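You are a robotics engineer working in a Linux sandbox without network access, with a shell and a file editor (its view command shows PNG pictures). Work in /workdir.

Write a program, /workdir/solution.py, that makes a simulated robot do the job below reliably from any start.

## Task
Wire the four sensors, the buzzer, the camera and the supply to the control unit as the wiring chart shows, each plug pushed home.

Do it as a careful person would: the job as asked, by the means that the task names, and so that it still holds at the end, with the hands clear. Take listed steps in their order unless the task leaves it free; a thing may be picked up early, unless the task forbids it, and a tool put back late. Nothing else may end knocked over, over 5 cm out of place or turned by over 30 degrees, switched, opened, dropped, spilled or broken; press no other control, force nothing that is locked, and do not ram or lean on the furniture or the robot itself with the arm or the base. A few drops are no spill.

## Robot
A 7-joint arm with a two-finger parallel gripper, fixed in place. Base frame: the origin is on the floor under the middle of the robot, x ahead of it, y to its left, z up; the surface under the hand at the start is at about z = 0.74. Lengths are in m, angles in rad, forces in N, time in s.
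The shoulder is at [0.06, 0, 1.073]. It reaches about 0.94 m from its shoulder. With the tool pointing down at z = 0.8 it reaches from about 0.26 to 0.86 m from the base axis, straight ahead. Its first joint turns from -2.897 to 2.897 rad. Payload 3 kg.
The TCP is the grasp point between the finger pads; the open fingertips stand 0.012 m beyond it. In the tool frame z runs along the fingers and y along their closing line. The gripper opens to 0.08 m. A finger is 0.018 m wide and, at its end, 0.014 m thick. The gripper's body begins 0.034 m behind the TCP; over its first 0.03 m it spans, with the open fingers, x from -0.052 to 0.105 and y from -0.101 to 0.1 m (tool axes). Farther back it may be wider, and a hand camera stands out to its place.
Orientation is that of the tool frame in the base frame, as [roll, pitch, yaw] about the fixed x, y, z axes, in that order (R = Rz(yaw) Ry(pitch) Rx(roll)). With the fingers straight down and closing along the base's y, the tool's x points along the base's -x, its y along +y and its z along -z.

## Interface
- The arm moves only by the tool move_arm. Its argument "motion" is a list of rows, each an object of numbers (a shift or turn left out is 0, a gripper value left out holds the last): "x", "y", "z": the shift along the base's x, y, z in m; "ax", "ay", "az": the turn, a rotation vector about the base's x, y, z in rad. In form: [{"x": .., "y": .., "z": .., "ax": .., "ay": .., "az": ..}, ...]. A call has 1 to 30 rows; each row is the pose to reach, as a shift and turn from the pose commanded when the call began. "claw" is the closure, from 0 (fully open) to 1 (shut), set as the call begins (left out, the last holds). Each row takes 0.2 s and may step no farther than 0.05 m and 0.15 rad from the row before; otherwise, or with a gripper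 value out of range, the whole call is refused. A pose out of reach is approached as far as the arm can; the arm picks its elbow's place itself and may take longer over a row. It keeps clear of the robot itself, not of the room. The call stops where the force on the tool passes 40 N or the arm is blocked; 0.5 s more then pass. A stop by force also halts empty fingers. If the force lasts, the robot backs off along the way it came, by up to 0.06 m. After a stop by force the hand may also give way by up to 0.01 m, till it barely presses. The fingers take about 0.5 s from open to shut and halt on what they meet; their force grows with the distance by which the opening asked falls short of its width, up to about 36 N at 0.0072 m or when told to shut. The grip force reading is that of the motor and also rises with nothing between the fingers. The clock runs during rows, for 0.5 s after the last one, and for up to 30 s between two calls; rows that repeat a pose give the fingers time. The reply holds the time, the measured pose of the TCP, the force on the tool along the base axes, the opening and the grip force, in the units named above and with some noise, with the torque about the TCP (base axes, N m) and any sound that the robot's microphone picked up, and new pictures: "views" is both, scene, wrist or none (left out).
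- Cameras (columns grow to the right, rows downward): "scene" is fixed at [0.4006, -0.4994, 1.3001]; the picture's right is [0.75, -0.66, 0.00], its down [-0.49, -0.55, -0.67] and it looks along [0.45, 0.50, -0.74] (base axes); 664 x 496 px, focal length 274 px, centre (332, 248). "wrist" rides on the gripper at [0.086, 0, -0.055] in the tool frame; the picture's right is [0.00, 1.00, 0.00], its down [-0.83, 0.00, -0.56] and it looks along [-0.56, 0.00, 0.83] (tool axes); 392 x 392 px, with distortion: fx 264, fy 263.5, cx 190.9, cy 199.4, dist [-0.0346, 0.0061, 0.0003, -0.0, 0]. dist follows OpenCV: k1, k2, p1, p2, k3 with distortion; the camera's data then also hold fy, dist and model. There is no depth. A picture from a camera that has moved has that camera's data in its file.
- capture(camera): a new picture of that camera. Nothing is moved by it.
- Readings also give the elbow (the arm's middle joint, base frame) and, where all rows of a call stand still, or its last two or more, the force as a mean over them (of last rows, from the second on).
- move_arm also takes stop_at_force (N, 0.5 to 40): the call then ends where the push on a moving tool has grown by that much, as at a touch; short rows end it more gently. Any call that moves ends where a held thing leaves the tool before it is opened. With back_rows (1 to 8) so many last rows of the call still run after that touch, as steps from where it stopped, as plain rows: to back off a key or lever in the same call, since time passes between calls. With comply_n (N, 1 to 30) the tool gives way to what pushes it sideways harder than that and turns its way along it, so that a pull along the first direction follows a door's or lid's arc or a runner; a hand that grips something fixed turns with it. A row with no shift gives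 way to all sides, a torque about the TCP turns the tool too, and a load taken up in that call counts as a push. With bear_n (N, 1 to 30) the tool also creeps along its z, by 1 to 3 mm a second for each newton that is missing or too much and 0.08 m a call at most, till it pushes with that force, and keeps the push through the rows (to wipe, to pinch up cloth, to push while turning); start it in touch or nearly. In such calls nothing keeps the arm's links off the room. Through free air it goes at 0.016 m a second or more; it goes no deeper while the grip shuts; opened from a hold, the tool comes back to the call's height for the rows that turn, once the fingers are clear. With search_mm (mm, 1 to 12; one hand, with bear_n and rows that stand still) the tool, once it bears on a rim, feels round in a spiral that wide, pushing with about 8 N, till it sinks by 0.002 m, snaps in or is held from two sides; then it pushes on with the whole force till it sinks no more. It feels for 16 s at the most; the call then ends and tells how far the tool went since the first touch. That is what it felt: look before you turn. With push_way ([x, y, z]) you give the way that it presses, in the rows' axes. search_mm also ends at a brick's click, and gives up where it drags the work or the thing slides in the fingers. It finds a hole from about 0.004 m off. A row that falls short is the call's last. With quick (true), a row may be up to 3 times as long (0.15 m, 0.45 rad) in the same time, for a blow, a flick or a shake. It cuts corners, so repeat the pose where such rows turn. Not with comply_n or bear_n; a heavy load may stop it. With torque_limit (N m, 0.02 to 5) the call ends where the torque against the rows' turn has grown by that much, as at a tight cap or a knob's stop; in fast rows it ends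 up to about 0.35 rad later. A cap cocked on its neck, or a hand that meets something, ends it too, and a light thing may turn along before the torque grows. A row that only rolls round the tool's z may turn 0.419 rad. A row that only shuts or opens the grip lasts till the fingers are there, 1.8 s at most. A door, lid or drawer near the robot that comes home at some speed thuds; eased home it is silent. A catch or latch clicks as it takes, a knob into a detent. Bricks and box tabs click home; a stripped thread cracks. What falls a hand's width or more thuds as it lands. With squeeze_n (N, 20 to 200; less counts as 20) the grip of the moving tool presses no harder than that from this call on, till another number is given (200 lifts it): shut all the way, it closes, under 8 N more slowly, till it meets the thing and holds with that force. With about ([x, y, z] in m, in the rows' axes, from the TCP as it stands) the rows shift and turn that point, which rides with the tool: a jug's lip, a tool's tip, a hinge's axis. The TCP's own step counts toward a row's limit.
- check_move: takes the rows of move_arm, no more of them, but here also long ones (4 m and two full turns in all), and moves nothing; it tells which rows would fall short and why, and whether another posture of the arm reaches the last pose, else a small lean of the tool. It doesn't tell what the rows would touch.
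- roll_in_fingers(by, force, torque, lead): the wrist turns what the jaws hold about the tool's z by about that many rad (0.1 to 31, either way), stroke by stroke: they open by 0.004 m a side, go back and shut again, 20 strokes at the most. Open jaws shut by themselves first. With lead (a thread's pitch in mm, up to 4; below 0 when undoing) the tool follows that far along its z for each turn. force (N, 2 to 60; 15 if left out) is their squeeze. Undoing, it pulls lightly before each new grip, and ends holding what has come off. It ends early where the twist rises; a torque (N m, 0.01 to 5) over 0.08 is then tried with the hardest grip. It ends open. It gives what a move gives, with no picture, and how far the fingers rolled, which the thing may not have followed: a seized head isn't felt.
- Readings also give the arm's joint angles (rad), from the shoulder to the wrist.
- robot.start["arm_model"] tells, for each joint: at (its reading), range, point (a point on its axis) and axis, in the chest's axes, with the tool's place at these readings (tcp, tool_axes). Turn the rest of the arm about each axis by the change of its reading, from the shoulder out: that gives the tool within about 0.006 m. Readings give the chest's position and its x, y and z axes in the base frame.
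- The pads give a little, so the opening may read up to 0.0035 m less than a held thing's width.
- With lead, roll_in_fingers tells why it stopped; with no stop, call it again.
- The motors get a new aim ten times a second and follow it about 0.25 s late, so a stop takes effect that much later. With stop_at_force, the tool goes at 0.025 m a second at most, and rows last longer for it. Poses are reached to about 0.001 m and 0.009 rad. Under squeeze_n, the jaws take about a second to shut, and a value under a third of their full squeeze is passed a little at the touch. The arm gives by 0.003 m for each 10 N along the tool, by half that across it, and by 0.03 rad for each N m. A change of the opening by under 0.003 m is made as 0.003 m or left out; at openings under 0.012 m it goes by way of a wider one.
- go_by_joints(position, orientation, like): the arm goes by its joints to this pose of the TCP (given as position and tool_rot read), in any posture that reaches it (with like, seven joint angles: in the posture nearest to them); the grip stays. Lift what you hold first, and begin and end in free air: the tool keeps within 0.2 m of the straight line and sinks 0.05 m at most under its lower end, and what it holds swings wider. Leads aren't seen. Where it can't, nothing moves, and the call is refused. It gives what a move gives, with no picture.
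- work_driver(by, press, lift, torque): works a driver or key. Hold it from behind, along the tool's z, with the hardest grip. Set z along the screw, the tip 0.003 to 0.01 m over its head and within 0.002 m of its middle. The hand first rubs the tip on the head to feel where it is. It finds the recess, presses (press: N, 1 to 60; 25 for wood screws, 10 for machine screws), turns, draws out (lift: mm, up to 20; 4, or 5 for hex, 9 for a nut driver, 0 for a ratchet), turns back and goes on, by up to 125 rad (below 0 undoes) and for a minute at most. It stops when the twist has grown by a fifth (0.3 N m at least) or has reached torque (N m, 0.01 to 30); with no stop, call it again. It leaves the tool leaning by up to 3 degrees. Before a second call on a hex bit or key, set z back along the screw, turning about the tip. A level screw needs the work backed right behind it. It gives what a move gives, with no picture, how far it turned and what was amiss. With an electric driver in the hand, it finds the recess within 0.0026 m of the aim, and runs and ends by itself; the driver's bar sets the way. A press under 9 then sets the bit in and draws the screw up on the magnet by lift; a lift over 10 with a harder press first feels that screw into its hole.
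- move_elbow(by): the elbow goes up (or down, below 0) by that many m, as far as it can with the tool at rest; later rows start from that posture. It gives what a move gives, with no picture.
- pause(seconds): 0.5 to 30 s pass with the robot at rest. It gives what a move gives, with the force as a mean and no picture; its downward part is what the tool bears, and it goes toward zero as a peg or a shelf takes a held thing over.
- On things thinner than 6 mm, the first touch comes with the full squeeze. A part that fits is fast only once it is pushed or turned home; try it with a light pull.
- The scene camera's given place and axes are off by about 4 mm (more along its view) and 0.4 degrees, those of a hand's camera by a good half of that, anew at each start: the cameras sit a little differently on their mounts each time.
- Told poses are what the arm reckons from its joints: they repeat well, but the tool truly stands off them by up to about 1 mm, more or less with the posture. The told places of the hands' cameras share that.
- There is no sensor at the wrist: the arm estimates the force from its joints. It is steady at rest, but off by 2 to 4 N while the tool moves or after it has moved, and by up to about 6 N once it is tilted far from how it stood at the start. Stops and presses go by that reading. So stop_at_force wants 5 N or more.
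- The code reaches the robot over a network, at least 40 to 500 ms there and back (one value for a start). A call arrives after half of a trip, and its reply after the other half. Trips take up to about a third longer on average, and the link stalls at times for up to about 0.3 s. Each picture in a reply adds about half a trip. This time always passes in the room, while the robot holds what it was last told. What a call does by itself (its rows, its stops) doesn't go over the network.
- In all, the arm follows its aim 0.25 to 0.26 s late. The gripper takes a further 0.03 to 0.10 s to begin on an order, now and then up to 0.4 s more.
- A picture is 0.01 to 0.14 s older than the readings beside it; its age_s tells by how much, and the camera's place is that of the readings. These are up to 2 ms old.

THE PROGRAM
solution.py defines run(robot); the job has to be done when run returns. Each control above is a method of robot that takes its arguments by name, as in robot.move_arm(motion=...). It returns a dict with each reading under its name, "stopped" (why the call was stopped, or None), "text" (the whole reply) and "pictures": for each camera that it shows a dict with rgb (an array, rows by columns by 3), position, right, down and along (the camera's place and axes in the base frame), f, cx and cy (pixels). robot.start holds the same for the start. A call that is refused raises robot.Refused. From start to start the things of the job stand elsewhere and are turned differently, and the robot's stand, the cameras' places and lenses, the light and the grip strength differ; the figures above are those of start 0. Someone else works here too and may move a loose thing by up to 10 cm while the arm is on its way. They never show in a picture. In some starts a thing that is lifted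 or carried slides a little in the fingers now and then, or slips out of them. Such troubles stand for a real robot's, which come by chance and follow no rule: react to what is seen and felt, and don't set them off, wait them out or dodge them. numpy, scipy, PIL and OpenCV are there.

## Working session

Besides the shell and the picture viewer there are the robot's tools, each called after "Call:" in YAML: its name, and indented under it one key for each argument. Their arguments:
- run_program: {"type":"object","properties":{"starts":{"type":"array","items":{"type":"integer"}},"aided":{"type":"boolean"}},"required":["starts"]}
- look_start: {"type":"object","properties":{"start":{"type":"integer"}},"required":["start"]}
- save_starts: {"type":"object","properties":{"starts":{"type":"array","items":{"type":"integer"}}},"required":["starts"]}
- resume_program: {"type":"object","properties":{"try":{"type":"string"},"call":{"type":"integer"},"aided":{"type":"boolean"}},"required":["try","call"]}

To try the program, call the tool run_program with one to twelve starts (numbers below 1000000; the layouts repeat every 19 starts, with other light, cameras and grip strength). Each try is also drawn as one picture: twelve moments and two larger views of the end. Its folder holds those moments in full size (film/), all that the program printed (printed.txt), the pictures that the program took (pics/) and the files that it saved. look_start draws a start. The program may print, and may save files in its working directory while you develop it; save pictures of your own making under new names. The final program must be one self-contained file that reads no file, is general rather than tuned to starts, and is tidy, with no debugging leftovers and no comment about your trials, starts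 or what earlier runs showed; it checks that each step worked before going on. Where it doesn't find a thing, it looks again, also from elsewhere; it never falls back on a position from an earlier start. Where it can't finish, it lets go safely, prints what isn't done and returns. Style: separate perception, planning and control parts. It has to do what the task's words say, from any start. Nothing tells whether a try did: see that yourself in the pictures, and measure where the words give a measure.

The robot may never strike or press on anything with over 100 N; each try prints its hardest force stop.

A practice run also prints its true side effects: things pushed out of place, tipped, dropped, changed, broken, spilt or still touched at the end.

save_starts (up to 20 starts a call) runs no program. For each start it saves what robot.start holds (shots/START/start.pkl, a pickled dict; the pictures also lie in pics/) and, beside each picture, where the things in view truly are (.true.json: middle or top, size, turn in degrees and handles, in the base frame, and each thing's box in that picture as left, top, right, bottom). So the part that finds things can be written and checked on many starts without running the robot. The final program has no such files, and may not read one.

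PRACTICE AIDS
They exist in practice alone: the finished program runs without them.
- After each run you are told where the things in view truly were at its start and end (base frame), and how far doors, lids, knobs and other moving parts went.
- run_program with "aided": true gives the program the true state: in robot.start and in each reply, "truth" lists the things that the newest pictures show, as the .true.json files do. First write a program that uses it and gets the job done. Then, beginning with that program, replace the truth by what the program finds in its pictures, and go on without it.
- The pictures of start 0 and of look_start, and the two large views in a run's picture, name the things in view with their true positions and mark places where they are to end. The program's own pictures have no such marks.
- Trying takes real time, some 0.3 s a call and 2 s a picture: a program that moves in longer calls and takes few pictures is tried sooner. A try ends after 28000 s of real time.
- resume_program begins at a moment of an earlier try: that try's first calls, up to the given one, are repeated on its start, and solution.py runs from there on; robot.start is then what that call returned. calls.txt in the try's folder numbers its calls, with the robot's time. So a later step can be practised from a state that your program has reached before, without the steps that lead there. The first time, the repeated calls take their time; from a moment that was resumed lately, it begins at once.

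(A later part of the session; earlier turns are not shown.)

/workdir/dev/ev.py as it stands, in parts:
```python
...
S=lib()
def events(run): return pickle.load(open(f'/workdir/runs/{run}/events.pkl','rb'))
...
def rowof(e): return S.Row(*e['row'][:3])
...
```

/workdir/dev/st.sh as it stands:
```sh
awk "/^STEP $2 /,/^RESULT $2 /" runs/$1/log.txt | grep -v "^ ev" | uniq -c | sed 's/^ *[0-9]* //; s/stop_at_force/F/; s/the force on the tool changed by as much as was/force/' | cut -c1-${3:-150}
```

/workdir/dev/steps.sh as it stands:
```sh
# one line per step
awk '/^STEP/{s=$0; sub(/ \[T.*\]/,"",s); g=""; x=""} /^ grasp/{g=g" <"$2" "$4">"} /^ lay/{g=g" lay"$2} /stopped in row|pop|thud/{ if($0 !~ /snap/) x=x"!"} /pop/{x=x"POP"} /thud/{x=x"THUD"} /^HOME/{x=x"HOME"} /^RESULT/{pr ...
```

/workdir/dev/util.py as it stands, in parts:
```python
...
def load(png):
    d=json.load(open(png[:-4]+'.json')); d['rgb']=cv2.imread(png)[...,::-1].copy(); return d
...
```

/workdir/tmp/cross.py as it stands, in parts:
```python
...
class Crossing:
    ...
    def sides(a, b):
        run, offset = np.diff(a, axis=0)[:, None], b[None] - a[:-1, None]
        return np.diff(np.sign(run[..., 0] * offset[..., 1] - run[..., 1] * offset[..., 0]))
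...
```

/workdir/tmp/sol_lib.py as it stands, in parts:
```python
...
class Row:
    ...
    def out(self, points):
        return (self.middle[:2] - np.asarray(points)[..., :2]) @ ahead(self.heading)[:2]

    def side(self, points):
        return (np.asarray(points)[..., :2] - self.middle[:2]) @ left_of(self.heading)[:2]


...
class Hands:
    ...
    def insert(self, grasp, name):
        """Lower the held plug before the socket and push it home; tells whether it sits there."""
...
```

Call:
run_program:
  starts: [57,58,59,62,64,65,67,70,72,74,69,88]
  aided: true

```text
start 57: the program ran to its end; ended at 1361 s after 594 calls; force stops 0; side effects: none; picture: runs/021_start57/film.png
truly, at the start (base frame, m): black lead middle [0.422, 0.221, 0.743]; black plug middle [0.538, 0.25, 0.748], turned -88.0 degrees; black plug middle [0.54, 0.2, 0.748], turned -88.0 degrees; black lead middle [0.457, 0.141, 0.743]; black plug middle [0.576, 0.144, 0.748], turned -101.0 degrees; black plug middle [0.567, 0.095, 0.748], turned -101.0 degrees; black lead middle [0.516, -0.063, 0.745]; black plug middle [0.632, -0.064, 0.748], turned -102.0 degrees; black plug middle [0.63, -0.101, 0.748], turned -95.0 degrees; black lead middle [0.512, -0.265, 0.743]; black plug middle [0.619, -0.237, 0.748], turned -73.0 degrees; black plug middle [0.634, -0.285, 0.748], turned -73.0 degrees; blue lead middle [0.429, -0.31, 0.743]; blue plug middle [0.546, -0.333, 0.748], turned -113.0 degrees; blue plug middle [0.526, -0.379, 0.748], turned -113.0 degrees; yellow lead middle [0.527, -0.019, 0.743]
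truly, at the end (base frame, m): black lead middle [0.594, 0.17, 0.755]; black plug middle [0.695, 0.285, 0.774], turned -89.0 degrees; black plug middle [0.695, 0.054, 0.774], turned -91.0 degrees; black lead middle [0.589, 0.077, 0.752]; black plug middle [0.694, 0.175, 0.774], turned -89.0 degrees; black plug middle [0.695, -0.022, 0.774], turned -90.0 degrees; black lead middle [0.595, 0.129, 0.768]; black plug middle [0.695, 0.017, 0.774], turned -91.0 degrees; black plug middle [0.695, 0.23, 0.774], turned 90.0 degrees; black lead middle [0.588, 0.04, 0.756]; black plug middle [0.694, 0.12, 0.775], turned -90.0 degrees; black plug middle [0.695, -0.059, 0.774], turned -91.0 degrees; blue lead middle [0.584, -0.175, 0.756]; blue plug middle [0.695, -0.098, 0.775], turned -90.0 degrees; blue plug middle [0.695, -0.247, 0.774], turned -90.0 degrees; yellow lead middle [0.637, -0.233, 0.757]
All fourteen plugs are home.

start 58: the program ran to its end; ended at 1555 s after 701 calls; force stops 0; side effects: none; picture: runs/021_start58/film.png
truly, at the start (base frame, m): black lead middle [0.208, 0.637, 0.743]; black plug middle [0.294, 0.719, 0.748], turned -58.0 degrees; black plug middle [0.32, 0.677, 0.748], turned -58.0 degrees; black lead middle [0.199, 0.531, 0.744]; black plug middle [0.307, 0.582, 0.748], turned -77.0 degrees; black plug middle [0.318, 0.533, 0.748], turned -76.0 degrees; black lead middle [0.421, 0.379, 0.743]; black plug middle [0.459, 0.495, 0.748], turned -28.0 degrees; black plug middle [0.499, 0.465, 0.748], turned -33.0 degrees; black lead middle [0.54, 0.217, 0.743]; black plug middle [0.595, 0.322, 0.748], turned -40.0 degrees; black plug middle [0.634, 0.29, 0.748], turned -40.0 degrees; blue lead middle [0.648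, 0.119, 0.743]; blue plug middle [0.687, 0.232, 0.748], turned -31.0 degrees; blue plug middle [0.73, 0.206, 0.748], turned -31.0 degrees; yellow lead middle [0.322, 0.524, 0.743]
truly, at the end (base frame, m): black lead middle [0.3, 0.611, 0.755]; black plug middle [0.29, 0.763, 0.774], turned -45.0 degrees; black plug middle [0.453, 0.6, 0.775], turned -46.0 degrees; black lead middle [0.399, 0.586, 0.753]; black plug middle [0.507, 0.546, 0.774], turned -45.0 degrees; black plug middle [0.367, 0.685, 0.775], turned -44.0 degrees; black lead middle [0.391, 0.509, 0.755]; black plug middle [0.406, 0.647, 0.774], turned -45.0 degrees; black plug middle [0.533, 0.519, 0.774], turned -45.0 degrees; black lead middle [0.331, 0.576, 0.757]; black plug middle [0.329, 0.724, 0.774], turned -45.0 degrees; black plug middle [0.48, 0.573, 0.775], turned -45.0 degrees; blue lead middle [0.542, 0.365, 0.766]; blue plug middle [0.666, 0.387, 0.774], turned -45.0 degrees; blue plug middle [0.56, 0.493, 0.774], turned 135.0 degrees; yellow lead middle [0.572, 0.328, 0.759]
All fourteen plugs are home.

start 59: the program ran to its end; ended at 1913 s after 917 calls; force stops 0; side effects: none; picture: runs/021_start59/film.png
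truly, at the start (base frame, m): black lead middle [0.018, 0.634, 0.744]; black plug middle [0.111, 0.713, 0.748], turned -63.0 degrees; black plug middle [0.137, 0.65, 0.748], turned -68.0 degrees; black lead middle [0.136, 0.643, 0.743]; black plug middle [0.204, 0.743, 0.748], turned -49.0 degrees; black plug middle [0.237, 0.705, 0.748], turned -49.0 degrees; black lead middle [0.301, 0.389, 0.743]; black plug middle [0.355, 0.495, 0.748], turned -39.0 degrees; black plug middle [0.394, 0.464, 0.748], turned -39.0 degrees; black lead middle [0.448, 0.234, 0.743]; black plug middle [0.482, 0.348, 0.748], turned -28.0 degrees; black plug middle [0.526, 0.324, 0.748], turned -28.0 degrees; blue lead middle [0.549, 0.214, 0.743]; blue plug middle [0.6, 0.321, 0.748], turned -38.0 degrees; blue plug middle [0.64, 0.291, 0.748], turned -38.0 degrees; yellow lead middle [0.197, 0.566, 0.743]
truly, at the end (base frame, m): black lead middle [0.197, 0.654, 0.77]; black plug middle [0.347, 0.635, 0.774], turned -45.0 degrees; black plug middle [0.183, 0.799, 0.775], turned 135.0 degrees; black lead middle [0.263, 0.575, 0.755]; black plug middle [0.401, 0.582, 0.774], turned 135.0 degrees; black plug middle [0.261, 0.721, 0.774], turned -45.0 degrees; black lead middle [0.288, 0.542, 0.754]; black plug middle [0.3, 0.682, 0.774], turned -44.0 degrees; black plug middle [0.427, 0.555, 0.774], turned -46.0 degrees; black lead middle [0.227, 0.609, 0.761]; black plug middle [0.373, 0.609, 0.774], turned -46.0 degrees; black plug middle [0.222, 0.76, 0.774], turned -45.0 degrees; blue lead middle [0.455, 0.388, 0.77]; blue plug middle [0.56, 0.423, 0.774], turned 135.0 degrees; blue plug middle [0.455, 0.528, 0.774], turned -44.0 degrees; yellow lead middle [0.47, 0.361, 0.752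]
All fourteen plugs are home.

start 62: the program ran to its end; ended at 1532 s after 604 calls; force stops 0; side effects: none; picture: runs/021_start62/film.png
truly, at the start (base frame, m): black lead middle [0.145, 0.557, 0.743]; black plug middle [0.219, 0.65, 0.748], turned -51.0 degrees; black plug middle [0.251, 0.612, 0.748], turned -51.0 degrees; black lead middle [0.217, 0.372, 0.743]; black plug middle [0.271, 0.478, 0.748], turned -39.0 degrees; black plug middle [0.31, 0.447, 0.748], turned -39.0 degrees; black lead middle [0.357, 0.338, 0.743]; black plug middle [0.424, 0.436, 0.748], turned -46.0 degrees; black plug middle [0.459, 0.4, 0.748], turned -46.0 degrees; black lead middle [0.571, 0.17, 0.743]; black plug middle [0.563, 0.289, 0.748], turned -8.0 degrees; black plug middle [0.612, 0.282, 0.748], turned -8.0 degrees; blue lead middle [0.615, 0.072, 0.743]; blue plug middle [0.63, 0.191, 0.748], turned -16.0 degrees; blue plug middle [0.676, 0.174, 0.748], turned -20.0 degrees; yellow lead middle [0.272, 0.422, 0.744]
truly, at the end (base frame, m): black lead middle [0.265, 0.575, 0.755]; black plug middle [0.254, 0.728, 0.774], turned -45.0 degrees; black plug middle [0.417, 0.565, 0.774], turned -46.0 degrees; black lead middle [0.296, 0.54, 0.755]; black plug middle [0.293, 0.689, 0.774], turned -44.0 degrees; black plug middle [0.444, 0.538, 0.774], turned -46.0 degrees; black lead middle [0.328, 0.505, 0.754]; black plug middle [0.332, 0.65, 0.774], turned -44.0 degrees; black plug middle [0.471, 0.511, 0.774], turned -45.0 degrees; black lead middle [0.373, 0.487, 0.766]; black plug middle [0.498, 0.484, 0.774], turned -45.0 degrees; black plug middle [0.371, 0.611, 0.774], turned -44.0 degrees; blue lead middle [0.499,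 0.327, 0.756]; blue plug middle [0.525, 0.457, 0.774], turned -45.0 degrees; blue plug middle [0.63, 0.352, 0.774], turned -45.0 degrees; yellow lead middle [0.537, 0.294, 0.761]
All fourteen plugs are home.

start 64: the program ran to its end; ended at 1629 s after 669 calls; force stops 0; side effects: none; picture: runs/021_start64/film.png
truly, at the start (base frame, m): black lead middle [0.622, 0.29, 0.743]; black plug middle [0.736, 0.253, 0.748], turned -120.0 degrees; black plug middle [0.71, 0.21, 0.748], turned -120.0 degrees; black lead middle [0.603, 0.154, 0.743]; black plug middle [0.723, 0.157, 0.748], turned -101.0 degrees; black plug middle [0.713, 0.108, 0.748], turned -101.0 degrees; black lead middle [0.628, -0.107, 0.743]; black plug middle [0.732, -0.043, 0.748], turned -65.0 degrees; black plug middle [0.741, -0.089, 0.748], turned -67.0 degrees; black lead middle [0.594, -0.331, 0.743]; black plug middle [0.673, -0.242, 0.748], turned -54.0 degrees; black plug middle [0.702, -0.282, 0.748], turned -54.0 degrees; blue lead middle [0.632, -0.422, 0.743]; blue plug middle [0.737, -0.366, 0.748], turned -74.0 degrees; yellow lead middle [0.58, 0.006, 0.743]; yellow plug middle [0.69, 0.05, 0.748], turned -80.0 degrees
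truly, at the end (base frame, m): black lead middle [0.702, 0.178, 0.768]; black plug middle [0.795, 0.054, 0.774], turned -91.0 degrees; black plug middle [0.795, 0.285, 0.774], turned 90.0 degrees; black lead middle [0.688, 0.074, 0.755]; black plug middle [0.795, 0.175, 0.774], turned -89.0 degrees; black plug middle [0.795, -0.022, 0.774], turned -90.0 degrees; black lead middle [0.687, 0.03, 0.753]; black plug middle [0.795, 0.12, 0.774], turned -89.0 degrees; black plug middle [0.794, -0.06, 0.774], turned -91.0 degrees; black lead middle [0.691, 0.122, 0.758]; black plug middle [0.794, 0.23, 0.775], turned -90.0 degrees; black plug middle [0.795, 0.016, 0.774], turned -90.0 degrees; blue lead middle [0.684, -0.173, 0.754]; blue plug middle [0.795, -0.098, 0.774], turned -90.0 degrees; yellow lead middle [0.686, -0.227, 0.755]; red lead middle [0.692, -0.285, 0.755]
All fourteen plugs are home.

start 65: the program ran to its end; ended at 1649 s after 649 calls; force stops 0; side effects: none; picture: runs/021_start65/film.png
truly, at the start (base frame, m): black lead middle [0.15, 0.681, 0.743]; black plug middle [0.231, 0.771, 0.748], turned -53.0 degrees; black plug middle [0.257, 0.729, 0.748], turned -55.0 degrees; black lead middle [0.175, 0.6, 0.744]; black plug middle [0.28, 0.656, 0.748], turned -75.0 degrees; black plug middle [0.293, 0.608, 0.748], turned -77.0 degrees; black lead middle [0.368, 0.469, 0.743]; black plug middle [0.448, 0.557, 0.748], turned -53.0 degrees; black plug middle [0.477, 0.516, 0.748], turned -54.0 degrees; black lead middle [0.543, 0.306, 0.743]; black plug middle [0.591, 0.415, 0.748], turned -36.0 degrees; black plug middle [0.632, 0.385, 0.748], turned -36.0 degrees; blue lead middle [0.529, 0.183, 0.743]; blue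 plug middle [0.585, 0.288, 0.748], turned -40.0 degrees; blue plug middle [0.623, 0.256, 0.748], turned -40.0 degrees; yellow lead middle [0.293, 0.435, 0.744]
truly, at the end (base frame, m): black lead middle [0.265, 0.646, 0.755]; black plug middle [0.254, 0.799, 0.774], turned -45.0 degrees; black plug middle [0.418, 0.636, 0.774], turned -45.0 degrees; black lead middle [0.333, 0.575, 0.754]; black plug middle [0.471, 0.582, 0.774], turned 134.0 degrees; black plug middle [0.332, 0.721, 0.774], turned -45.0 degrees; black lead middle [0.358, 0.543, 0.754]; black plug middle [0.371, 0.682, 0.774], turned -45.0 degrees; black plug middle [0.498, 0.555, 0.774], turned -45.0 degrees; black lead middle [0.299, 0.608, 0.759]; black plug middle [0.293, 0.76, 0.774], turned -45.0 degrees; black plug middle [0.444, 0.609, 0.774], turned -45.0 degrees; blue lead middle [0.524, 0.389, 0.757]; blue plug middle [0.63, 0.422, 0.773], turned -45.0 degrees; blue plug middle [0.525, 0.528, 0.774], turned -45.0 degrees; yellow lead middle [0.581, 0.402, 0.758]
All fourteen plugs are home.

start 67: the program ran to its end; ended at 1454 s after 626 calls; force stops 0; side effects: none; picture: runs/021_start67/film.png
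truly, at the start (base frame, m): black lead middle [0.125, 0.614, 0.743]; black plug middle [0.223, 0.682, 0.748], turned -43.0 degrees; black lead middle [0.159, 0.522, 0.743]; black plug middle [0.23, 0.618, 0.748], turned -49.0 degrees; black plug middle [0.263, 0.581, 0.748], turned -49.0 degrees; black lead middle [0.348, 0.371, 0.743]; black plug middle [0.378, 0.486, 0.748], turned -27.0 degrees; black plug middle [0.423, 0.463, 0.748], turned -27.0 degrees; black lead middle [0.412, 0.22, 0.743]; black plug middle [0.492, 0.308, 0.748], turned -54.0 degrees; black plug middle [0.521, 0.268, 0.748], turned -54.0 degrees; blue lead middle [0.574, 0.156, 0.743]; blue plug middle [0.599, 0.273, 0.748], turned -24.0 degrees; blue plug middle [0.645, 0.252, 0.748], turned -24.0 degrees; yellow lead middle [0.235, 0.469, 0.743]; yellow plug middle [0.302, 0.567, 0.748], turned -46.0 degrees
truly, at the end (base frame, m): black lead middle [0.23, 0.61, 0.756]; black plug middle [0.382, 0.6, 0.774], turned -46.0 degrees; black lead middle [0.291, 0.542, 0.755]; black plug middle [0.297, 0.685, 0.774], turned -44.0 degrees; black plug middle [0.436, 0.546, 0.774], turned -45.0 degrees; black lead middle [0.324, 0.506, 0.754]; black plug middle [0.336, 0.646, 0.773], turned -44.0 degrees; black plug middle [0.463, 0.52, 0.774], turned -45.0 degrees; black lead middle [0.261, 0.574, 0.757]; black plug middle [0.258, 0.724, 0.774], turned -45.0 degrees; black plug middle [0.409, 0.573, 0.774], turned -45.0 degrees; blue lead middle [0.518, 0.394, 0.765]; blue plug middle [0.595, 0.387, 0.774], turned -45.0 degrees; blue plug middle [0.49, 0.493, 0.774], turned -45.0 degrees; yellow lead middle [0.508, 0.322, 0.757]; yellow plug middle [0.517, 0.466, 0.774], turned -45.0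 degrees
All fourteen plugs are home.

start 70: the program ran to its end; ended at 1769 s after 699 calls; force stops 0; side effects: none; picture: runs/021_start70/film.png
truly, at the start (base frame, m): black lead middle [0.264, 0.497, 0.743]; black plug middle [0.261, 0.616, 0.748], turned -11.0 degrees; black plug middle [0.311, 0.606, 0.748], turned -11.0 degrees; black lead middle [0.303, 0.315, 0.744]; black plug middle [0.362, 0.419, 0.748], turned -42.0 degrees; black plug middle [0.399, 0.385, 0.748], turned -42.0 degrees; black lead middle [0.448, 0.307, 0.743]; black plug middle [0.506, 0.411, 0.748], turned -42.0 degrees; black plug middle [0.544, 0.377, 0.748], turned -42.0 degrees; black lead middle [0.531, 0.107, 0.743]; black plug middle [0.595, 0.207, 0.748], turned -44.0 degrees; black plug middle [0.63, 0.172, 0.748], turned -45.0 degrees; blue lead middle [0.635, 0.125, 0.743]; blue plug middle [0.722, 0.211, 0.748], turned -72.0 degrees; blue plug middle [0.737, 0.163, 0.748], turned -72.0 degrees; yellow lead middle [0.361, 0.422, 0.743]
truly, at the end (base frame, m): black lead middle [0.388, 0.539, 0.809]; black plug middle [0.488, 0.494, 0.774], turned -47.0 degrees; black plug middle [0.325, 0.656, 0.774], turned 138.0 degrees; black lead middle [0.37, 0.483, 0.773]; black plug middle [0.515, 0.467, 0.774], turned -46.0 degrees; black plug middle [0.364, 0.618, 0.774], turned 136.0 degrees; black lead middle [0.418, 0.451, 0.766]; black plug middle [0.542, 0.44, 0.774], turned -46.0 degrees; black plug middle [0.403, 0.579, 0.774], turned 136.0 degrees; black lead middle [0.424, 0.418, 0.77]; black plug middle [0.569, 0.413, 0.774], turned -45.0 degrees; black plug middle [0.442, 0.541, 0.775], turned 135.0 degrees; blue lead middle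 [0.58, 0.262, 0.772]; blue plug middle [0.701, 0.281, 0.774], turned 135.0 degrees; blue plug middle [0.595, 0.386, 0.775], turned -45.0 degrees; yellow lead middle [0.603, 0.231, 0.756]
All fourteen plugs are home.

start 72: the program ran to its end; ended at 1569 s after 667 calls; force stops 0; side effects: none; picture: runs/021_start72/film.png
truly, at the start (base frame, m): black lead middle [0.102, 0.659, 0.743]; black lead middle [0.185, 0.502, 0.743]; black plug middle [0.283, 0.569, 0.748], turned -43.0 degrees; black lead middle [0.34, 0.407, 0.743]; black plug middle [0.399, 0.51, 0.748], turned -42.0 degrees; black plug middle [0.436, 0.477, 0.748], turned -42.0 degrees; black lead middle [0.454, 0.22, 0.743]; black plug middle [0.52, 0.319, 0.748], turned -46.0 degrees; black plug middle [0.555, 0.283, 0.748], turned -46.0 degrees; blue lead middle [0.594, 0.17, 0.743]; blue plug middle [0.655, 0.272, 0.748], turned -43.0 degrees; blue plug middle [0.692, 0.238, 0.748], turned -43.0 degrees; yellow lead middle [0.287, 0.491, 0.743]; yellow plug middle [0.351, 0.591, 0.748], turned -45.0 degrees; yellow plug middle [0.387, 0.556, 0.748], turned -45.0 degrees; red lead middle [0.41, 0.317, 0.743]
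truly, at the end (base frame, m): black lead middle [0.23, 0.621, 0.768]; black lead middle [0.318, 0.517, 0.762]; black plug middle [0.463, 0.52, 0.774], turned -45.0 degrees; black lead middle [0.291, 0.542, 0.753]; black lead middle [0.262, 0.572, 0.763]; blue lead middle [0.464, 0.362, 0.754]; blue plug middle [0.49, 0.492, 0.774], turned -45.0 degrees; blue plug middle [0.595, 0.387, 0.774], turned -45.0 degrees; yellow lead middle [0.549, 0.367, 0.758]; yellow plug middle [0.645, 0.338, 0.774], turned -45.0 degrees; red lead middle [0.546, 0.298, 0.759]; red plug middle [0.7, 0.282, 0.774], turned -46.0 degrees; red plug middle [0.544, 0.439, 0.774], turned 135.0 degrees
All fourteen plugs are home.

start 74: the program ran to its end; ended at 1670 s after 681 calls; force stops 0; side effects: none; picture: runs/021_start74/film.png
truly, at the start (base frame, m): black lead middle [0.094, 0.605, 0.743]; black plug middle [0.182, 0.685, 0.748], turned -60.0 degrees; black plug middle [0.207, 0.641, 0.748], turned -60.0 degrees; black lead middle [0.264, 0.574, 0.744]; black plug middle [0.298, 0.688, 0.748], turned -29.0 degrees; black plug middle [0.342, 0.664, 0.748], turned -29.0 degrees; black lead middle [0.344, 0.49, 0.744]; black plug middle [0.45, 0.542, 0.748], turned -76.0 degrees; black plug middle [0.464, 0.494, 0.748], turned -76.0 degrees; black lead middle [0.489, 0.277, 0.743]; black plug middle [0.566, 0.368, 0.748], turned -52.0 degrees; black plug middle [0.596, 0.328, 0.748], turned -52.0 degrees; blue lead middle [0.606, 0.207, 0.743]; blue plug middle [0.674, 0.305, 0.748], turned -47.0 degrees; blue plug middle [0.708, 0.268, 0.748], turned -47.0 degrees; yellow lead middle [0.259, 0.514, 0.744]
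truly, at the end (base frame, m): black lead middle [0.264, 0.645, 0.757]; black plug middle [0.254, 0.799, 0.774], turned -45.0 degrees; black plug middle [0.418, 0.636, 0.774], turned -45.0 degrees; black lead middle [0.295, 0.612, 0.754]; black plug middle [0.293, 0.76, 0.774], turned -45.0 degrees; black plug middle [0.444, 0.609, 0.773], turned -46.0 degrees; black lead middle [0.333, 0.575, 0.755]; black plug middle [0.471, 0.582, 0.774], turned 135.0 degrees; black plug middle [0.332, 0.721, 0.774], turned -45.0 degrees; black lead middle [0.36, 0.54, 0.756]; black plug middle [0.371, 0.682, 0.775], turned -45.0 degrees; black plug middle [0.498, 0.555, 0.774], turned -45.0 degrees; blue lead middle [0.525, 0.388, 0.771]; blue plug middle [0.63, 0.422, 0.775], turned 135.0 degrees; blue plug middle [0.525, 0.527, 0.774], turned -45.0 degrees; yellow lead middle [0.542, 0.361, 0.752]
All fourteen plugs are home.

start 69: the program ran to its end; ended at 2594 s after 1110 calls; force stops 0; side effects: none; picture: runs/021_start69/film.png
truly, at the start (base frame, m): black lead middle [0.144, 0.553, 0.744]; black lead middle [0.187, 0.483, 0.744]; black plug middle [0.263, 0.573, 0.748], turned -31.0 degrees; black lead middle [0.387, 0.384, 0.744]; black plug middle [0.422, 0.5, 0.748], turned -29.0 degrees; black plug middle [0.463, 0.472, 0.748], turned -30.0 degrees; black lead middle [0.419, 0.224, 0.745]; black plug middle [0.506, 0.3, 0.748], turned -65.0 degrees; black plug middle [0.535, 0.26, 0.748], turned -62.0 degrees; blue lead middle [0.549, 0.116, 0.743]; blue plug middle [0.596, 0.225, 0.748], turned -36.0 degrees; blue plug middle [0.637, 0.195, 0.748], turned -36.0 degrees; yellow lead middle [0.297, 0.448, 0.743]; yellow plug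 middle [0.333, 0.562, 0.748], turned -29.0 degrees; yellow plug middle [0.376, 0.537, 0.748], turned -29.0 degrees; red lead middle [0.436, 0.329, 0.745]
truly, at the end (base frame, m): black lead middle [0.247, 0.604, 0.756]; black lead middle [0.306, 0.565, 0.768]; black lead middle [0.32, 0.512, 0.757]; black plug middle [0.463, 0.519, 0.774], turned 109.0 degrees; black lead middle [0.258, 0.578, 0.758]; black plug middle [0.409, 0.573, 0.774], turned -13.0 degrees; blue lead middle [0.463, 0.362, 0.755]; blue plug middle [0.49, 0.493, 0.774], turned -45.0 degrees; blue plug middle [0.595, 0.387, 0.774], turned -45.0 degrees; yellow lead middle [0.506, 0.323, 0.755]; yellow plug middle [0.517, 0.466, 0.774], turned -45.0 degrees; yellow plug middle [0.645, 0.338, 0.774], turned -45.0 degrees; red lead middle [0.549, 0.291, 0.752]; red plug middle [0.544, 0.439, 0.774], turned -45.0 degrees; red plug middle [0.7, 0.282, 0.774], turned -46.0 degrees
All fourteen plugs are home.

start 88: the program ran to its end; ended at 1890 s after 876 calls; force stops 0; side effects: none; picture: runs/021_start88/film.png
truly, at the start (base frame, m): black lead middle [0.144, 0.553, 0.744]; black plug middle [0.138, 0.673, 0.748], turned -10.0 degrees; black plug middle [0.187, 0.663, 0.748], turned -12.0 degrees; black lead middle [0.187, 0.483, 0.744]; black plug middle [0.221, 0.598, 0.748], turned -30.0 degrees; black plug middle [0.263, 0.573, 0.748], turned -31.0 degrees; black lead middle [0.387, 0.384, 0.744]; black plug middle [0.422, 0.5, 0.748], turned -29.0 degrees; black plug middle [0.463, 0.472, 0.748], turned -30.0 degrees; black lead middle [0.419, 0.224, 0.745]; black plug middle [0.506, 0.3, 0.748], turned -65.0 degrees; black plug middle [0.535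, 0.26, 0.748], turned -62.0 degrees; blue lead middle [0.549, 0.116, 0.743]; blue plug middle [0.596, 0.225, 0.748], turned -36.0 degrees; blue plug middle [0.637, 0.196, 0.748], turned -36.0 degrees; yellow lead middle [0.297, 0.448, 0.743]
truly, at the end (base frame, m): black lead middle [0.228, 0.612, 0.761]; black plug middle [0.382, 0.6, 0.775], turned 134.0 degrees; black plug middle [0.219, 0.763, 0.774], turned 135.0 degrees; black lead middle [0.304, 0.541, 0.758]; black plug middle [0.436, 0.546, 0.774], turned 175.0 degrees; black plug middle [0.297, 0.685, 0.774], turned -44.0 degrees; black lead middle [0.322, 0.508, 0.754]; black plug middle [0.336, 0.647, 0.774], turned -45.0 degrees; black plug middle [0.463, 0.52, 0.774], turned -46.0 degrees; black lead middle [0.262, 0.587, 0.76]; black plug middle [0.258, 0.725, 0.774], turned -45.0 degrees; black plug middle [0.409, 0.573, 0.774], turned 135.0 degrees; blue lead middle [0.466, 0.359, 0.757]; blue plug middle [0.49, 0.492, 0.774], turned -44.0 degrees; blue plug middle [0.595, 0.387, 0.774], turned -45.0 degrees; yellow lead middle [0.501, 0.328, 0.759]
All fourteen plugs are home.
```

```bash
cd /workdir; for r in runs/021_*; do echo $r steps $(grep -c "^STEP" $r/log.txt) fail $(grep -c FAIL $r/log.txt) thud $(grep -c thud $r/log.txt) pop $(grep -c pop $r/log.txt) $(grep "^ grasp" $r/log.txt | awk '{print $2}' | sort | uniq -c | tr '\n' ' ') $(tail -n1 $r/log.txt); done; python3 - <<'E'
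import pickle
E=pickle.load(open('runs/021_start69/events.pkl','rb'))
for t in E[-1]['truth']: print(t)
E
cat runs/021_start69/printed.txt | tail -5; ls runs/021_start69 runs/021_start69/film
```

```text
runs/021_start57 steps 17 fail 0 thud 0 pop 0 17 plug sim 1361.1 real time 2466 cpu 69
runs/021_start58 steps 22 fail 0 thud 0 pop 0 22 plug sim 1555.1 real time 2798 cpu 97
runs/021_start59 steps 25 fail 4 thud 0 pop 0 2 cord 20 plug sim 1913.0 real time 3317 cpu 132
runs/021_start62 steps 18 fail 0 thud 0 pop 0 18 plug sim 1528.7 real time 2503 cpu 73
runs/021_start64 steps 19 fail 0 thud 0 pop 0 19 plug sim 1628.3 real time 2704 cpu 89
runs/021_start65 steps 20 fail 0 thud 0 pop 0 20 plug sim 1648.8 real time 2742 cpu 87
runs/021_start67 steps 19 fail 0 thud 0 pop 0 19 plug sim 1453.7 real time 2526 cpu 82
runs/021_start69 steps 31 fail 1 thud 0 pop 0 2 cord 9 ends 19 plug sim 2594.0 real time 4115 cpu 255
runs/021_start70 steps 22 fail 0 thud 0 pop 0 22 plug sim 1765.5 real time 3016 cpu 92
runs/021_start72 steps 20 fail 0 thud 0 pop 0 20 plug sim 1569.2 real time 2631 cpu 92
runs/021_start74 steps 21 fail 1 thud 0 pop 0 20 plug 1 reversed sim 1669.3 real time 2850 cpu 93
runs/021_start88 steps 24 fail 1 thud 0 pop 0 1 cord 2 ends 21 plug sim 1888.0 real time 3541 cpu 153
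{'name': 'black lead', 'centre': [0.247, 0.604, 0.756], 'corners': [[0.183, 0.711, 0.767], [0.281, 0.528, 0.752], [0.366, 0.584, 0.774], [0.203, 0.747, 0.774]], 'top_z': 0.774}
{'name': 'black lead', 'centre': [0.306, 0.565, 0.768], 'corners': [[0.255, 0.546, 0.754], [0.403, 0.522, 0.778], [0.419, 0.53, 0.774], [0.281, 0.669, 0.775]], 'top_z': 0.798}
{'name': 'black lead', 'centre': [0.32, 0.512, 0.757], 'corners': [[0.256, 0.505, 0.742], [0.299, 0.453, 0.751], [0.446, 0.503, 0.774], [0.32, 0.631, 0.774]], 'top_z': 0.775}
{'name': 'black plug', 'centre': [0.463, 0.519, 0.774], 'size': [0.016, 0.016, 0.05], 'yaw': 109.0, 'tilt': 90, 'foot_top_z': [0.766, 0.782]}
{'name': 'black plug', 'centre': [0.336, 0.647, 0.774], 'size': [0.016, 0.016, 0.05], 'yaw': 135.0, 'tilt': 90, 'foot_top_z': [0.766, 0.782]}
{'name': 'black lead', 'centre': [0.258, 0.578, 0.758], 'corners': [[0.198, 0.575, 0.744], [0.245, 0.52, 0.749], [0.393, 0.557, 0.774], [0.242, 0.709, 0.774]], 'top_z': 0.775}
{'name': 'black plug', 'centre': [0.409, 0.573, 0.774], 'size': [0.016, 0.016, 0.05], 'yaw': -13.0, 'tilt': 90, 'foot_top_z': [0.766, 0.782]}
{'name': 'black plug', 'centre': [0.258, 0.725, 0.774], 'size': [0.016, 0.016, 0.05], 'yaw': 135.0, 'tilt': 90, 'foot_top_z': [0.766, 0.782]}
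{'name': 'blue lead', 'centre': [0.463, 0.362, 0.755], 'corners': [[0.398, 0.34, 0.742], [0.448, 0.3, 0.747], [0.579, 0.371, 0.774], [0.474, 0.476, 0.774]], 'top_z': 0.774}
{'name': 'blue plug', 'centre': [0.49, 0.493, 0.774], 'size': [0.016, 0.016, 0.05], 'yaw': -45.0, 'tilt': 90, 'foot_top_z': [0.766, 0.782]}
{'name': 'blue plug', 'centre': [0.595, 0.387, 0.774], 'size': [0.016, 0.016, 0.05], 'yaw': -45.0, 'tilt': 90, 'foot_top_z': [0.766, 0.782]}
{'name': 'yellow lead', 'centre': [0.506, 0.323, 0.755], 'corners': [[0.446, 0.307, 0.744], [0.495, 0.259, 0.745], [0.629, 0.322, 0.774], [0.501, 0.45, 0.774]], 'top_z': 0.774}
{'name': 'yellow plug', 'centre': [0.645, 0.338, 0.774], 'size': [0.016, 0.016, 0.05], 'yaw': -45.0, 'tilt': 90, 'foot_top_z': [0.766, 0.782]}
{'name': 'red lead', 'centre': [0.549, 0.291, 0.752], 'corners': [[0.487, 0.313, 0.743], [0.554, 0.233, 0.742], [0.684, 0.266, 0.774], [0.528, 0.422, 0.775]], 'top_z': 0.775}
{'name': 'red plug', 'centre': [0.544, 0.439, 0.774], 'size': [0.016, 0.016, 0.05], 'yaw': -45.0, 'tilt': 89, 'foot_top_z': [0.766, 0.783]}
{'name': 'red plug', 'centre': [0.7, 0.282, 0.774], 'size': [0.016, 0.016, 0.05], 'yaw': -46.0, 'tilt': 90, 'foot_top_z': [0.766, 0.782]}
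All fourteen plugs are home.
runs/021_start69:
calls.txt
events.pkl
film
film.png
log.txt
pics
printed.txt
solution.py

runs/021_start69/film:
00_0s.png
01_48s.png
02_128s.png
03_207s.png
04_342s.png
05_663s.png
06_825s.png
07_1138s.png
08_1402s.png
09_1726s.png
10_2364s.png
11_2594s.png
```

```bash
cd /workdir; cat > dev/verify.py <<'E'
"""verify.py prefix : true end state of aided runs against the chart"""
import sys,glob; sys.path.insert(0,'/workdir/dev')
from ev import *
for d in sorted(glob.glob(f'/workdir/runs/{sys.argv[1]}_*')):
    run=d.split('/')[-1]; E=events(run); row=rowof(E[-1]); T=E[-1]['truth']
    got=set(); outs=[]
    for t in T:
        if 'lead' in t['name']:
            ends=np.array(t['corners'][-2:]); names=[min(row.sides,key=lambda n:abs(row.sides[n]-row.side(p))) for p in ends]
            got.add((t['name'].split()[0],*sorted(names,key=lambda n:-row.sides[n])))
            outs+=[(row.out(p),p[2]) for p in ends]
    P=np.array([(row.out(np.array(t['centre'])),t['centre'][2]) for t in T if 'plug' in t['name']])*1000; outs=np.array(outs)*1000
    print(run,'OK' if got==set(S.CHART) else ('WRONG',got^set(S.CHART)),'plugs',len(P),'out %.1f..%.1f z %.0f..%.0f'%(P[:,0].min(),P[:,0].max(),P[:,1].min(),P[:,1].max()),'ends out %.1f..%.1f'%(outs[:,0].min(),outs[:,0].max()),'table %.1f'%(1000*row.table))
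E
python3 dev/verify.py 021; for r in 59 69 88 74; do echo == $r; sh dev/steps.sh 021_start$r | sed 's/ #[0-9]*//; s/,8.0)/)/g; s/  */ /g'; done
```

```text
021_start57 ('WRONG', {('yellow', 'unit CAM', 'unit CAM'), ('yellow', 'unit CAM', 'camera'), ('red', 'unit 12V', 'supply')}) plugs 10 out 14.0..15.4 z 774..775 ends out 37.0..97.1 table 740.0
021_start58 ('WRONG', {('red', 'unit 12V', 'supply')}) plugs 10 out 13.8..15.0 z 774..775 ends out 36.3..37.3 table 740.0
021_start59 ('WRONG', {('red', 'unit 12V', 'supply')}) plugs 10 out 14.8..15.5 z 774..775 ends out 37.4..38.2 table 740.0
021_start62 ('WRONG', {('red', 'unit 12V', 'supply')}) plugs 10 out 16.9..17.1 z 774..774 ends out 39.5..39.7 table 739.9
021_start64 ('WRONG', {('red', 'unit 12V', 'supply')}) plugs 10 out 15.3..17.0 z 774..775 ends out 38.3..40.5 table 740.0
021_start65 ('WRONG', {('red', 'unit 12V', 'supply')}) plugs 10 out 14.7..16.5 z 773..774 ends out 37.6..39.2 table 740.0
021_start67 ('WRONG', {('blue', 'unit BUZZ', 'buzzer'), ('red', 'unit 12V', 'supply'), ('blue', 'unit BUZZ', 'unit BUZZ')}) plugs 10 out 15.8..16.6 z 773..774 ends out 38.5..83.0 table 740.0
021_start69 OK plugs 9 out 13.7..14.5 z 774..774 ends out 36.4..37.8 table 740.0
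021_start70 ('WRONG', {('red', 'unit 12V', 'supply'), ('black', 'sensor A', 'sensor A'), ('black', 'sensor A', 'unit A')}) plugs 10 out 15.9..17.4 z 774..775 ends out 38.8..44.3 table 740.0
021_start72 OK plugs 9 out 16.3..17.0 z 774..775 ends out 38.9..40.3 table 739.9
021_start74 ('WRONG', {('red', 'unit 12V', 'supply')}) plugs 10 out 14.9..16.4 z 773..775 ends out 38.2..39.1 table 740.0
021_start88 ('WRONG', {('red', 'unit 12V', 'supply')}) plugs 10 out 13.6..14.7 z 774..775 ends out 35.9..37.8 table 739.9
== 59
1 ev 0 aside red(118,-93) h4 s0.61 <plug 0.20> lay(220,-103) ok
2 ev 3 aside black(109,-233) h17 s0.76 <plug 0.00> lay(220,-263) ! ok
3 ev 5 aside black(168,-206) h12 s0.81 <plug 0.04> lay(220,-216) ! ok
4 ev 7 aside red(117,-143) h13 s0.70 <plug 0.47> lay(220,-163) ok
5 ev 10 unitCAM/camera yellow(55,143) h-2 s0.72 <plug 0.09> ok
6 ev 12 unitCAM yellow(153,52) h89 s0.68 <plug 0.43> ! ok
7 ev 15 sensorD/unitD black(109,9) h6 s0.76 <plug 0.00> ok
8 ev 17 unitD black(227,0) h-84 s0.81 <plug 0.00> ok
9 ev 19 aside red(194,-76) h22 s0.78 <plug 0.71> lay(230,-86) ok
10 ev 22 unitBUZZ/buzzer blue(52,-336) h5 s0.75 <plug 0.00> ok
11 ev 25 buzzer blue(115,-340) h-78 s0.70 <plug 0.82> ok
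12 ev 27 sensorC/unitC black(44,241) h-5 s0.73 <plug 0.15> ok
13 ev 30 unitC black(217,-14) h-86 s0.80 <plug 0.00> ! ok
14 ev 33 sensorB/unitB black(211,-265) h7 s0.82 <plug 0.00> ! ok
15 ev 36 unitB black(215,-11) h-69 s0.82 <plug 0.00> ok
16 ev 39 unit12V/supply red(230,-87) h19 s0.85 <plug 0.45> ok
17 ev 43 supply red(197,-350) h-80 s0.77 <plug 0.14> ok
18 ev 47 sensorA/unitA black(128,336) h-18 s0.61 doubt 0.33 <plug 3.02> lay(80,113,0.0) ! FAIL
19 ev 51 sensorA/unitA black(65,114) h10 s0.45 doubt 0.16 FAIL
20 ev 57 sensorA/unitA black(183,82) h-74 s0.48 doubt 0.60 FAIL
21 ev 61 sensorA/unitA black(141,110,17.5) h-38 s0.47 doubt 0.21 <cord 4.40> lay(230,180) ok
22 ev 65 sensorA/unitA black(177,133) h-81 s0.48 FAIL
23 ev 69 sensorA/unitA black(159,162) h-22 s0.48 doubt 0.47 <cord 3.96> lay(230,192) ! ok
24 ev 72 sensorA/unitA black(194,210) h9 s0.78 <plug 0.00> ok
25 ev 74 sensorA black(195,352) h88 s0.80 <plug 0.00> ok
sim 1913.0 real time 3317 cpu 132
== 69
1 ev 0 aside blue(129,-302) h9 s0.86 <plug 0.08> lay(220,-312) ok
2 ev 3 aside black(148,-235) h-17 s0.78 <plug 0.00> lay(220,-215) ok
3 ev 5 aside black(140,-186) h-19 s0.75 <plug 0.00> lay(220,-186) ok
4 ev 7 unit12V/supply red(90,-140) h1 s0.67 <plug 0.00> ok
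5 ev 11 unit12V red(124,-71,17.5) h84 s0.63 <cord 4.46> lay(110,-101) ok
6 ev 15 unit12V red(100,-106) h70 s0.65 <cord 3.80> lay(100,-146) ! ok
7 ev 19 unit12V red(70,-130,11.0) h52 s0.80 <plug 1.06> ! ok
8 ev 23 aside yellow(77,122) h15 s0.73 <plug 0.09> lay(220,92) ok
9 ev 27 aside yellow(92,66) h25 s0.76 <plug 0.07> lay(220,36) ok
10 ev 31 aside yellow(204,126) h27 s0.84 <ends 3.79> lay(230,96) ok
11 ev 35 sensorC/unitC black(119,179) h14 s0.73 <plug 0.00> ok
12 ev 38 unitC black(124,57) h-61 s0.69 <ends 3.57> lay(120,27) ok
13 ev 42 unitC black(121,26) h-62 s0.69 <ends 3.35> lay(130,66) ok
14 ev 46 unitC black(131,65) h-64 s0.66 doubt 1.00 <ends 2.96> lay(120,35) ok
15 ev 50 unitC black(108,53) h81 s0.46 FAIL
16 ev 54 unitC black(119,35) h-66 s0.66 doubt 0.47 <ends 3.17> lay(130,65) ok
17 ev 58 unitC black(129,63) h-70 s0.64 doubt 1.00 <ends 2.52> lay(140,93) ok
18 ev 62 unitC black(139,92) h-76 s0.69 doubt 0.26 <ends 3.06> lay(140,122) ok
19 ev 66 unitC black(140,121) h-80 s0.69 <plug 3.17> ok
20 ev 70 sensorA/unitA black(89,200) h109 s0.64 <ends 3.09> lay(120,280) ok
21 ev 74 sensorD/unitD black(101,-35,10.0) h3 s0.73 <plug 0.14> ok
22 ev 76 sensorD black(203,253) h70 s0.79 <plug 0.00> ok
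23 ev 78 unitCAM/camera yellow(220,36) h16 s0.83 <plug 0.07> ok
24 ev 81 unitCAM yellow(150,-74) h56 s0.73 <plug 0.28> ok
25 ev 84 unitBUZZ/buzzer blue(211,-304) h35 s0.86 <plug 0.15> ok
26 ev 87 buzzer blue(188,-319) h-89 s0.77 <plug 0.19> ok
27 ev 90 sensorA/unitA black(117,277) h113 s0.70 <plug 0.18> ok
28 ev 92 sensorA black(191,271) h39 s0.77 <plug 0.00> ok
29 ev 94 sensorB/unitB black(195,-47) h-5 s0.70 doubt 0.15 <ends 3.11> lay(200,-17) ! ok
30 ev 97 sensorB/unitB black(201,-17) h-4 s0.73 <plug 0.00> ok
31 ev 99 sensorB black(184,332) h80 s0.80 <plug 0.00> ok
sim 2594.0 real time 4115 cpu 255
== 88
1 ev 0 aside blue(129,-303) h9 s0.84 <plug 0.07> lay(220,-313) ok
2 ev 2 aside black(147,-235) h-16 s0.69 <plug 0.00> lay(220,-215) ok
3 ev 4 aside black(140,-186) h-19 s0.66 <plug 0.00> lay(170,-196) ok
4 ev 6 aside black(168,-198) h-32 s0.68 <plug 0.00> lay(220,-168) ok
5 ev 8 unit12V/supply red(99,-138) h-7 s0.62 <plug 0.00> ok
6 ev 11 unit12V red(238,-62) h90 s0.78 <cord 4.75> lay(190,-62) !! ok
7 ev 15 unit12V red(193,-62) h100 s0.73 <ends 3.24> lay(190,-32) ! ok
8 ev 19 unit12V red(191,-30) h101 s0.72 <plug 2.89> ok
9 ev 22 aside yellow(77,121) h19 s0.66 <plug 0.61> lay(220,71) ! ok
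10 ev 24 aside yellow(89,60) h47 s0.63 <plug 0.40> lay(220,-80) ok
11 ev 26 sensorC/unitC black(119,178) h14 s0.63 <plug 0.00> ok
12 ev 28 unitC black(139,28) h-66 s0.62 <plug 0.00> ok
13 ev 31 sensorD/unitD black(83,-85) h49 s0.49 <plug 0.00> FAIL
14 ev 35 sensorD/unitD black(58,-36) h63 s0.57 doubt 0.49 <ends 4.06> lay(110,4) ok
15 ev 39 sensorD/unitD black(108,4) h74 s0.65 doubt 0.56 <plug 1.80> ok
16 ev 43 sensorD black(188,295) h89 s0.70 <plug 0.00> ok
17 ev 46 sensorA/unitA black(130,290) h96 s0.63 <plug 0.18> ! ok
18 ev 49 sensorA black(210,337) h89 s0.73 <plug 0.01> ok
19 ev 52 sensorB/unitB black(123,-146) h97 s0.57 doubt 0.52 <plug 0.00> ! ok
20 ev 55 sensorB black(199,324) h67 s0.70 <plug 0.00> ok
21 ev 57 unitBUZZ/buzzer blue(212,-304) h34 s0.83 <plug 0.09> ok
22 ev 60 buzzer blue(187,-318) h-90 s0.75 <plug 0.14> ok
23 ev 63 unitCAM/camera yellow(223,65) h39 s0.68 <plug 0.22> ok
24 ev 65 camera yellow(187,-328) h-70 s0.61 <plug 0.03> ok
sim 1888.0 real time 3541 cpu 153
== 74
1 ev 0 aside black(107,-230) h-7 s0.80 <plug 0.00> lay(220,-220) ok
2 ev 2 aside black(102,-180) h-7 s0.77 <plug 0.00> lay(220,-170) ok
3 ev 4 aside red(101,-114) h0 s0.80 <plug 0.87> lay(220,-114) ok
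4 ev 6 aside red(110,-61) h-27 s0.80 <plug 0.00> lay(220,-11) ok
5 ev 8 unitCAM/camera yellow(104,93) h-12 s0.75 <plug 0.01> ok
6 ev 10 unitCAM yellow(129,61,14.5) h83 s0.75 <plug 1.28> lay(128,63,13.5) !! FAIL
7 ev 13 unitCAM yellow(129,59,13.0) h83 s0.74 <reversed 1.63> lay(150,-41) ! ok
8 ev 16 unitCAM yellow(144,-30) h85 s0.77 <plug 0.04> ok
9 ev 19 aside black(160,267) h-15 s0.77 <plug 0.00> lay(220,287) ok
10 ev 21 sensorB/unitB black(63,228) h22 s0.84 <plug 0.00> ok
11 ev 23 unitB black(150,-24) h-89 s0.74 doubt 0.23 <plug 0.10> ok
12 ev 26 sensorC/unitC black(89,-8) h-22 s0.76 <plug 0.00> ok
13 ev 28 unitC black(162,-17) h-69 s0.75 <plug 0.00> ok
14 ev 30 sensorA/unitA black(215,281) h-17 s0.79 <plug 0.00> ok
15 ev 32 sensorA black(207,329) h84 s0.83 <plug 0.00> ok
16 ev 34 unitBUZZ/buzzer blue(69,-352) h-2 s0.85 <plug 0.00> ok
17 ev 36 buzzer blue(117,-346) h-83 s0.71 <plug 0.73> !! ok
18 ev 38 sensorD/unitD black(183,-260) h-10 s0.82 <plug 0.00> ok
19 ev 40 sensorD black(196,249) h86 s0.82 <plug 1.41> ok
20 ev 43 unit12V/supply red(219,-12) h-22 s0.86 <plug 0.00> ok
21 ev 45 supply red(196,-353) h-82 s0.82 <plug 0.13> ok
sim 1669.3 real time 2850 cpu 93
```

```bash
cd /workdir; cat > dev/verify.py <<'E'
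"""verify.py prefix : true end state of aided runs against the chart (truth lists 16 things at most, so all late views are merged)"""
import sys,glob; sys.path.insert(0,'/workdir/dev')
from ev import *
for d in sorted(glob.glob(f'/workdir/runs/{sys.argv[1]}_*')):
    run=d.split('/')[-1]; E=events(run); row=rowof(E[-1]); got=set(); wrong=set()
    for e in E[-8:]:
        groups=[]
        for t in e['truth'] or []:
            if 'lead' in t['name']: groups.append((t['name'].split()[0],[]))
            elif 'plug' in t['name'] and groups and t['name'].split()[0]==groups[-1][0]: groups[-1][1].append(np.array(t['centre']))
        for c,P in groups:
            if len(P)==2 and all(abs(row.out(p)-0.015)<0.003 and abs(p[2]-0.774)<0.002 for p in P):
                names=sorted([min(row.sides,key=lambda n:abs(row.sides[n]-row.side(p))) for p in P],key=lambda n:-row.sides[n])
                (got if (c,*names) in S.CHART else wrong).add((c,*names))
    print(run,'wrong',wrong or '-','not listed',[w[1] for w in set(S.CHART)-got])
E
python3 dev/verify.py 021; O=1 python3 dev/sv.py 0.62 3 021_start69:35,38,42,46,54,62 021_start59:47,51,74; sh dev/st.sh 021_start59 18 170
```

```text
021_start57 wrong - not listed ['unit CAM', 'unit 12V']
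021_start58 wrong - not listed ['unit CAM', 'unit 12V']
021_start59 wrong - not listed ['unit CAM', 'unit 12V']
021_start62 wrong - not listed ['unit CAM', 'unit 12V']
021_start64 wrong - not listed ['unit CAM', 'unit 12V']
021_start65 wrong - not listed ['unit CAM', 'unit 12V']
021_start67 wrong - not listed ['unit CAM', 'unit 12V']
021_start69 wrong - not listed ['unit CAM', 'sensor A']
021_start70 wrong - not listed ['unit CAM', 'unit 12V']
021_start72 wrong - not listed ['unit CAM', 'sensor A']
021_start74 wrong - not listed ['unit CAM', 'unit 12V']
021_start88 wrong - not listed ['unit CAM', 'unit 12V']
STEP 18 ev 47 #631 sensorA/unitA black(128,336,8.0) h-18 p0 s0.61 [T0 e-1.3,-0.1,0.0 dh-1 tp0] doubt 0.33
   unreachable [1.3, 1.0, 0.3, 1.1, -0.1, 1.1, 1.6] would fall short: row 2 (row 2: joint 7 at its end (1 is at the shoulder); short by 0.011 m and 0.017 rad; no clear po
 grasp plug cost 3.02 off -6.0 rise 9.5 open 26 lean 12 roll -0 black(128,336,12.0) h-18 p0 s0.59 [T0 e-1.6,-0.5,4.0 dh-1 tp0]
  #644 t1393 10 {'claw': 0.68} (134,338,80.6) w26.3 F [0.1, 1.3, -2.1]   
  #645 t1395 3 {'F': 8} (133,339,41.6) w26.5 F [0.1, 3.0, 4.0]   
  #646 t1398 10 {'F': 7} (134,336,19.0) w26.3 F [-0.1, 0.5, -1.4]   
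  #647 t1399 3 {'claw': 1.0} (134,336,19.2) w16.1 F [-0.3, 1.0, -1.3]   
  #648 t1401 3 {'F': 8} (134,336,48.6) w16.1 F [0.7, 1.1, -2.5]   
  #649 t1406 5 {'F': 8} (135,311,165.0) w16.1 F [0.5, -0.6, -2.0]   
  #650 t1421 13 {'F': 8} (136,312,514.2) w16.1 F [0.3, 2.0, -2.2]   
 lifted True (135,312,514.5) 
  #651 t1424 10 {'F': 8} (165,319,494.8) w16.1 F [-1.2, 0.4, -1.5]   
  #652 t1428 4 {'F': 8} (164,319,414.5) w16.1 F [0.4, 0.3, -0.5]   
  #653 t1434 7 {'F': 8} (260,234,378.6) w16.1 F [-0.8, 1.7, -1.7]   
  #654 t1435 4 {'F': 8} (260,232,376.6) w16.1 F [0.0, 0.8, -1.8]   
  #655 t1436 6 {'F': 8} (261,227,370.5) w16.1 F [1.9, 0.8, -2.1]   
  #656 t1436 7 {'F': 8} (259,222,364.3) w16.1 F [0.3, 0.5, -2.1]   
  #657 t1444 8 {'F': 8} (219,98,232.9) w16.1 F [-0.6, 0.3, -1.8]   
  #658 t1447 4 {'F': 8} (179,98,209.4) w16.1 F [0.2, 0.6, -0.6]   
  #659 t1450 4 {'F': 8} (148,105,185.4) w16.1 F [0.5, 0.0, -1.6]   
  #660 t1452 4 {'F': 8} (122,111,157.9) w16.1 F [1.8, 0.9, -1.4]   
  #661 t1454 3 {'F': 8} (98,114,124.8) w16.1 F [0.1, 0.0, -3.2]   
  #662 t1458 4 {'F': 8} (39,114,85.9) w16.1 F [1.5, 1.1, -1.7]   
  #663 t1460 3 {'F': 8} (39,114,43.5) w16.1 F [1.9, 0.9, 0.5]   
  #664 t1461 2 {} (40,115,43.7) w16.1 F [1.9, 0.4, -1.0]   
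  #665 t1479 2 {'search_mm': 5, 'bear_n': 30} (34,112,49.0) w16.1 F [-8.4, -4.7, 1.4]  [0.0014, -0.0013, 0.006] 
  #666 t1482 10 {'bear_n': 30} (33,112,43.8) w16.1 F [-21.1, -20.8, 4.1]   
  #667 t1484 10 {'bear_n': 30} (34,112,50.1) w16.1 F [-21.5, -21.2, 4.1]   
  #668 t1487 10 {'bear_n': 30} (33,111,46.6) w16.1 F [-21.0, -22.5, 3.2]   
  #669 t1489 10 {'bear_n': 30} (33,114,46.4) w16.1 F [-21.0, -21.5, 3.0]   
  #670 t1490 3 {} (33,113,45.7) w16.1 F [-8.8, -11.1, 4.1]   
 lay (80,113,0.0) h0
  #671 t1491 2 {'F': 8} (33,113,45.7) w16.1 F [-8.8, -10.9, 4.0]   
  #672 t1494 3 {'F': 8} (82,112,45.3) w16.1 F [0.1, 1.0, -2.0]   
  #673 t1496 8 {'F': 6} (82,112,19.0) w16.1 F [0.1, -1.0, -0.1]   stopped in row 8: force aske
  #674 t1498 3 {'claw': 0.68} (82,112,19.1) w26.0 F [0.0, -1.0, -0.2]   
  #675 t1503 5 {'F': 8} (83,112,129.8) w26.0 F [-0.7, 0.4, -1.8]   
RESULT 18 FAIL 12
```

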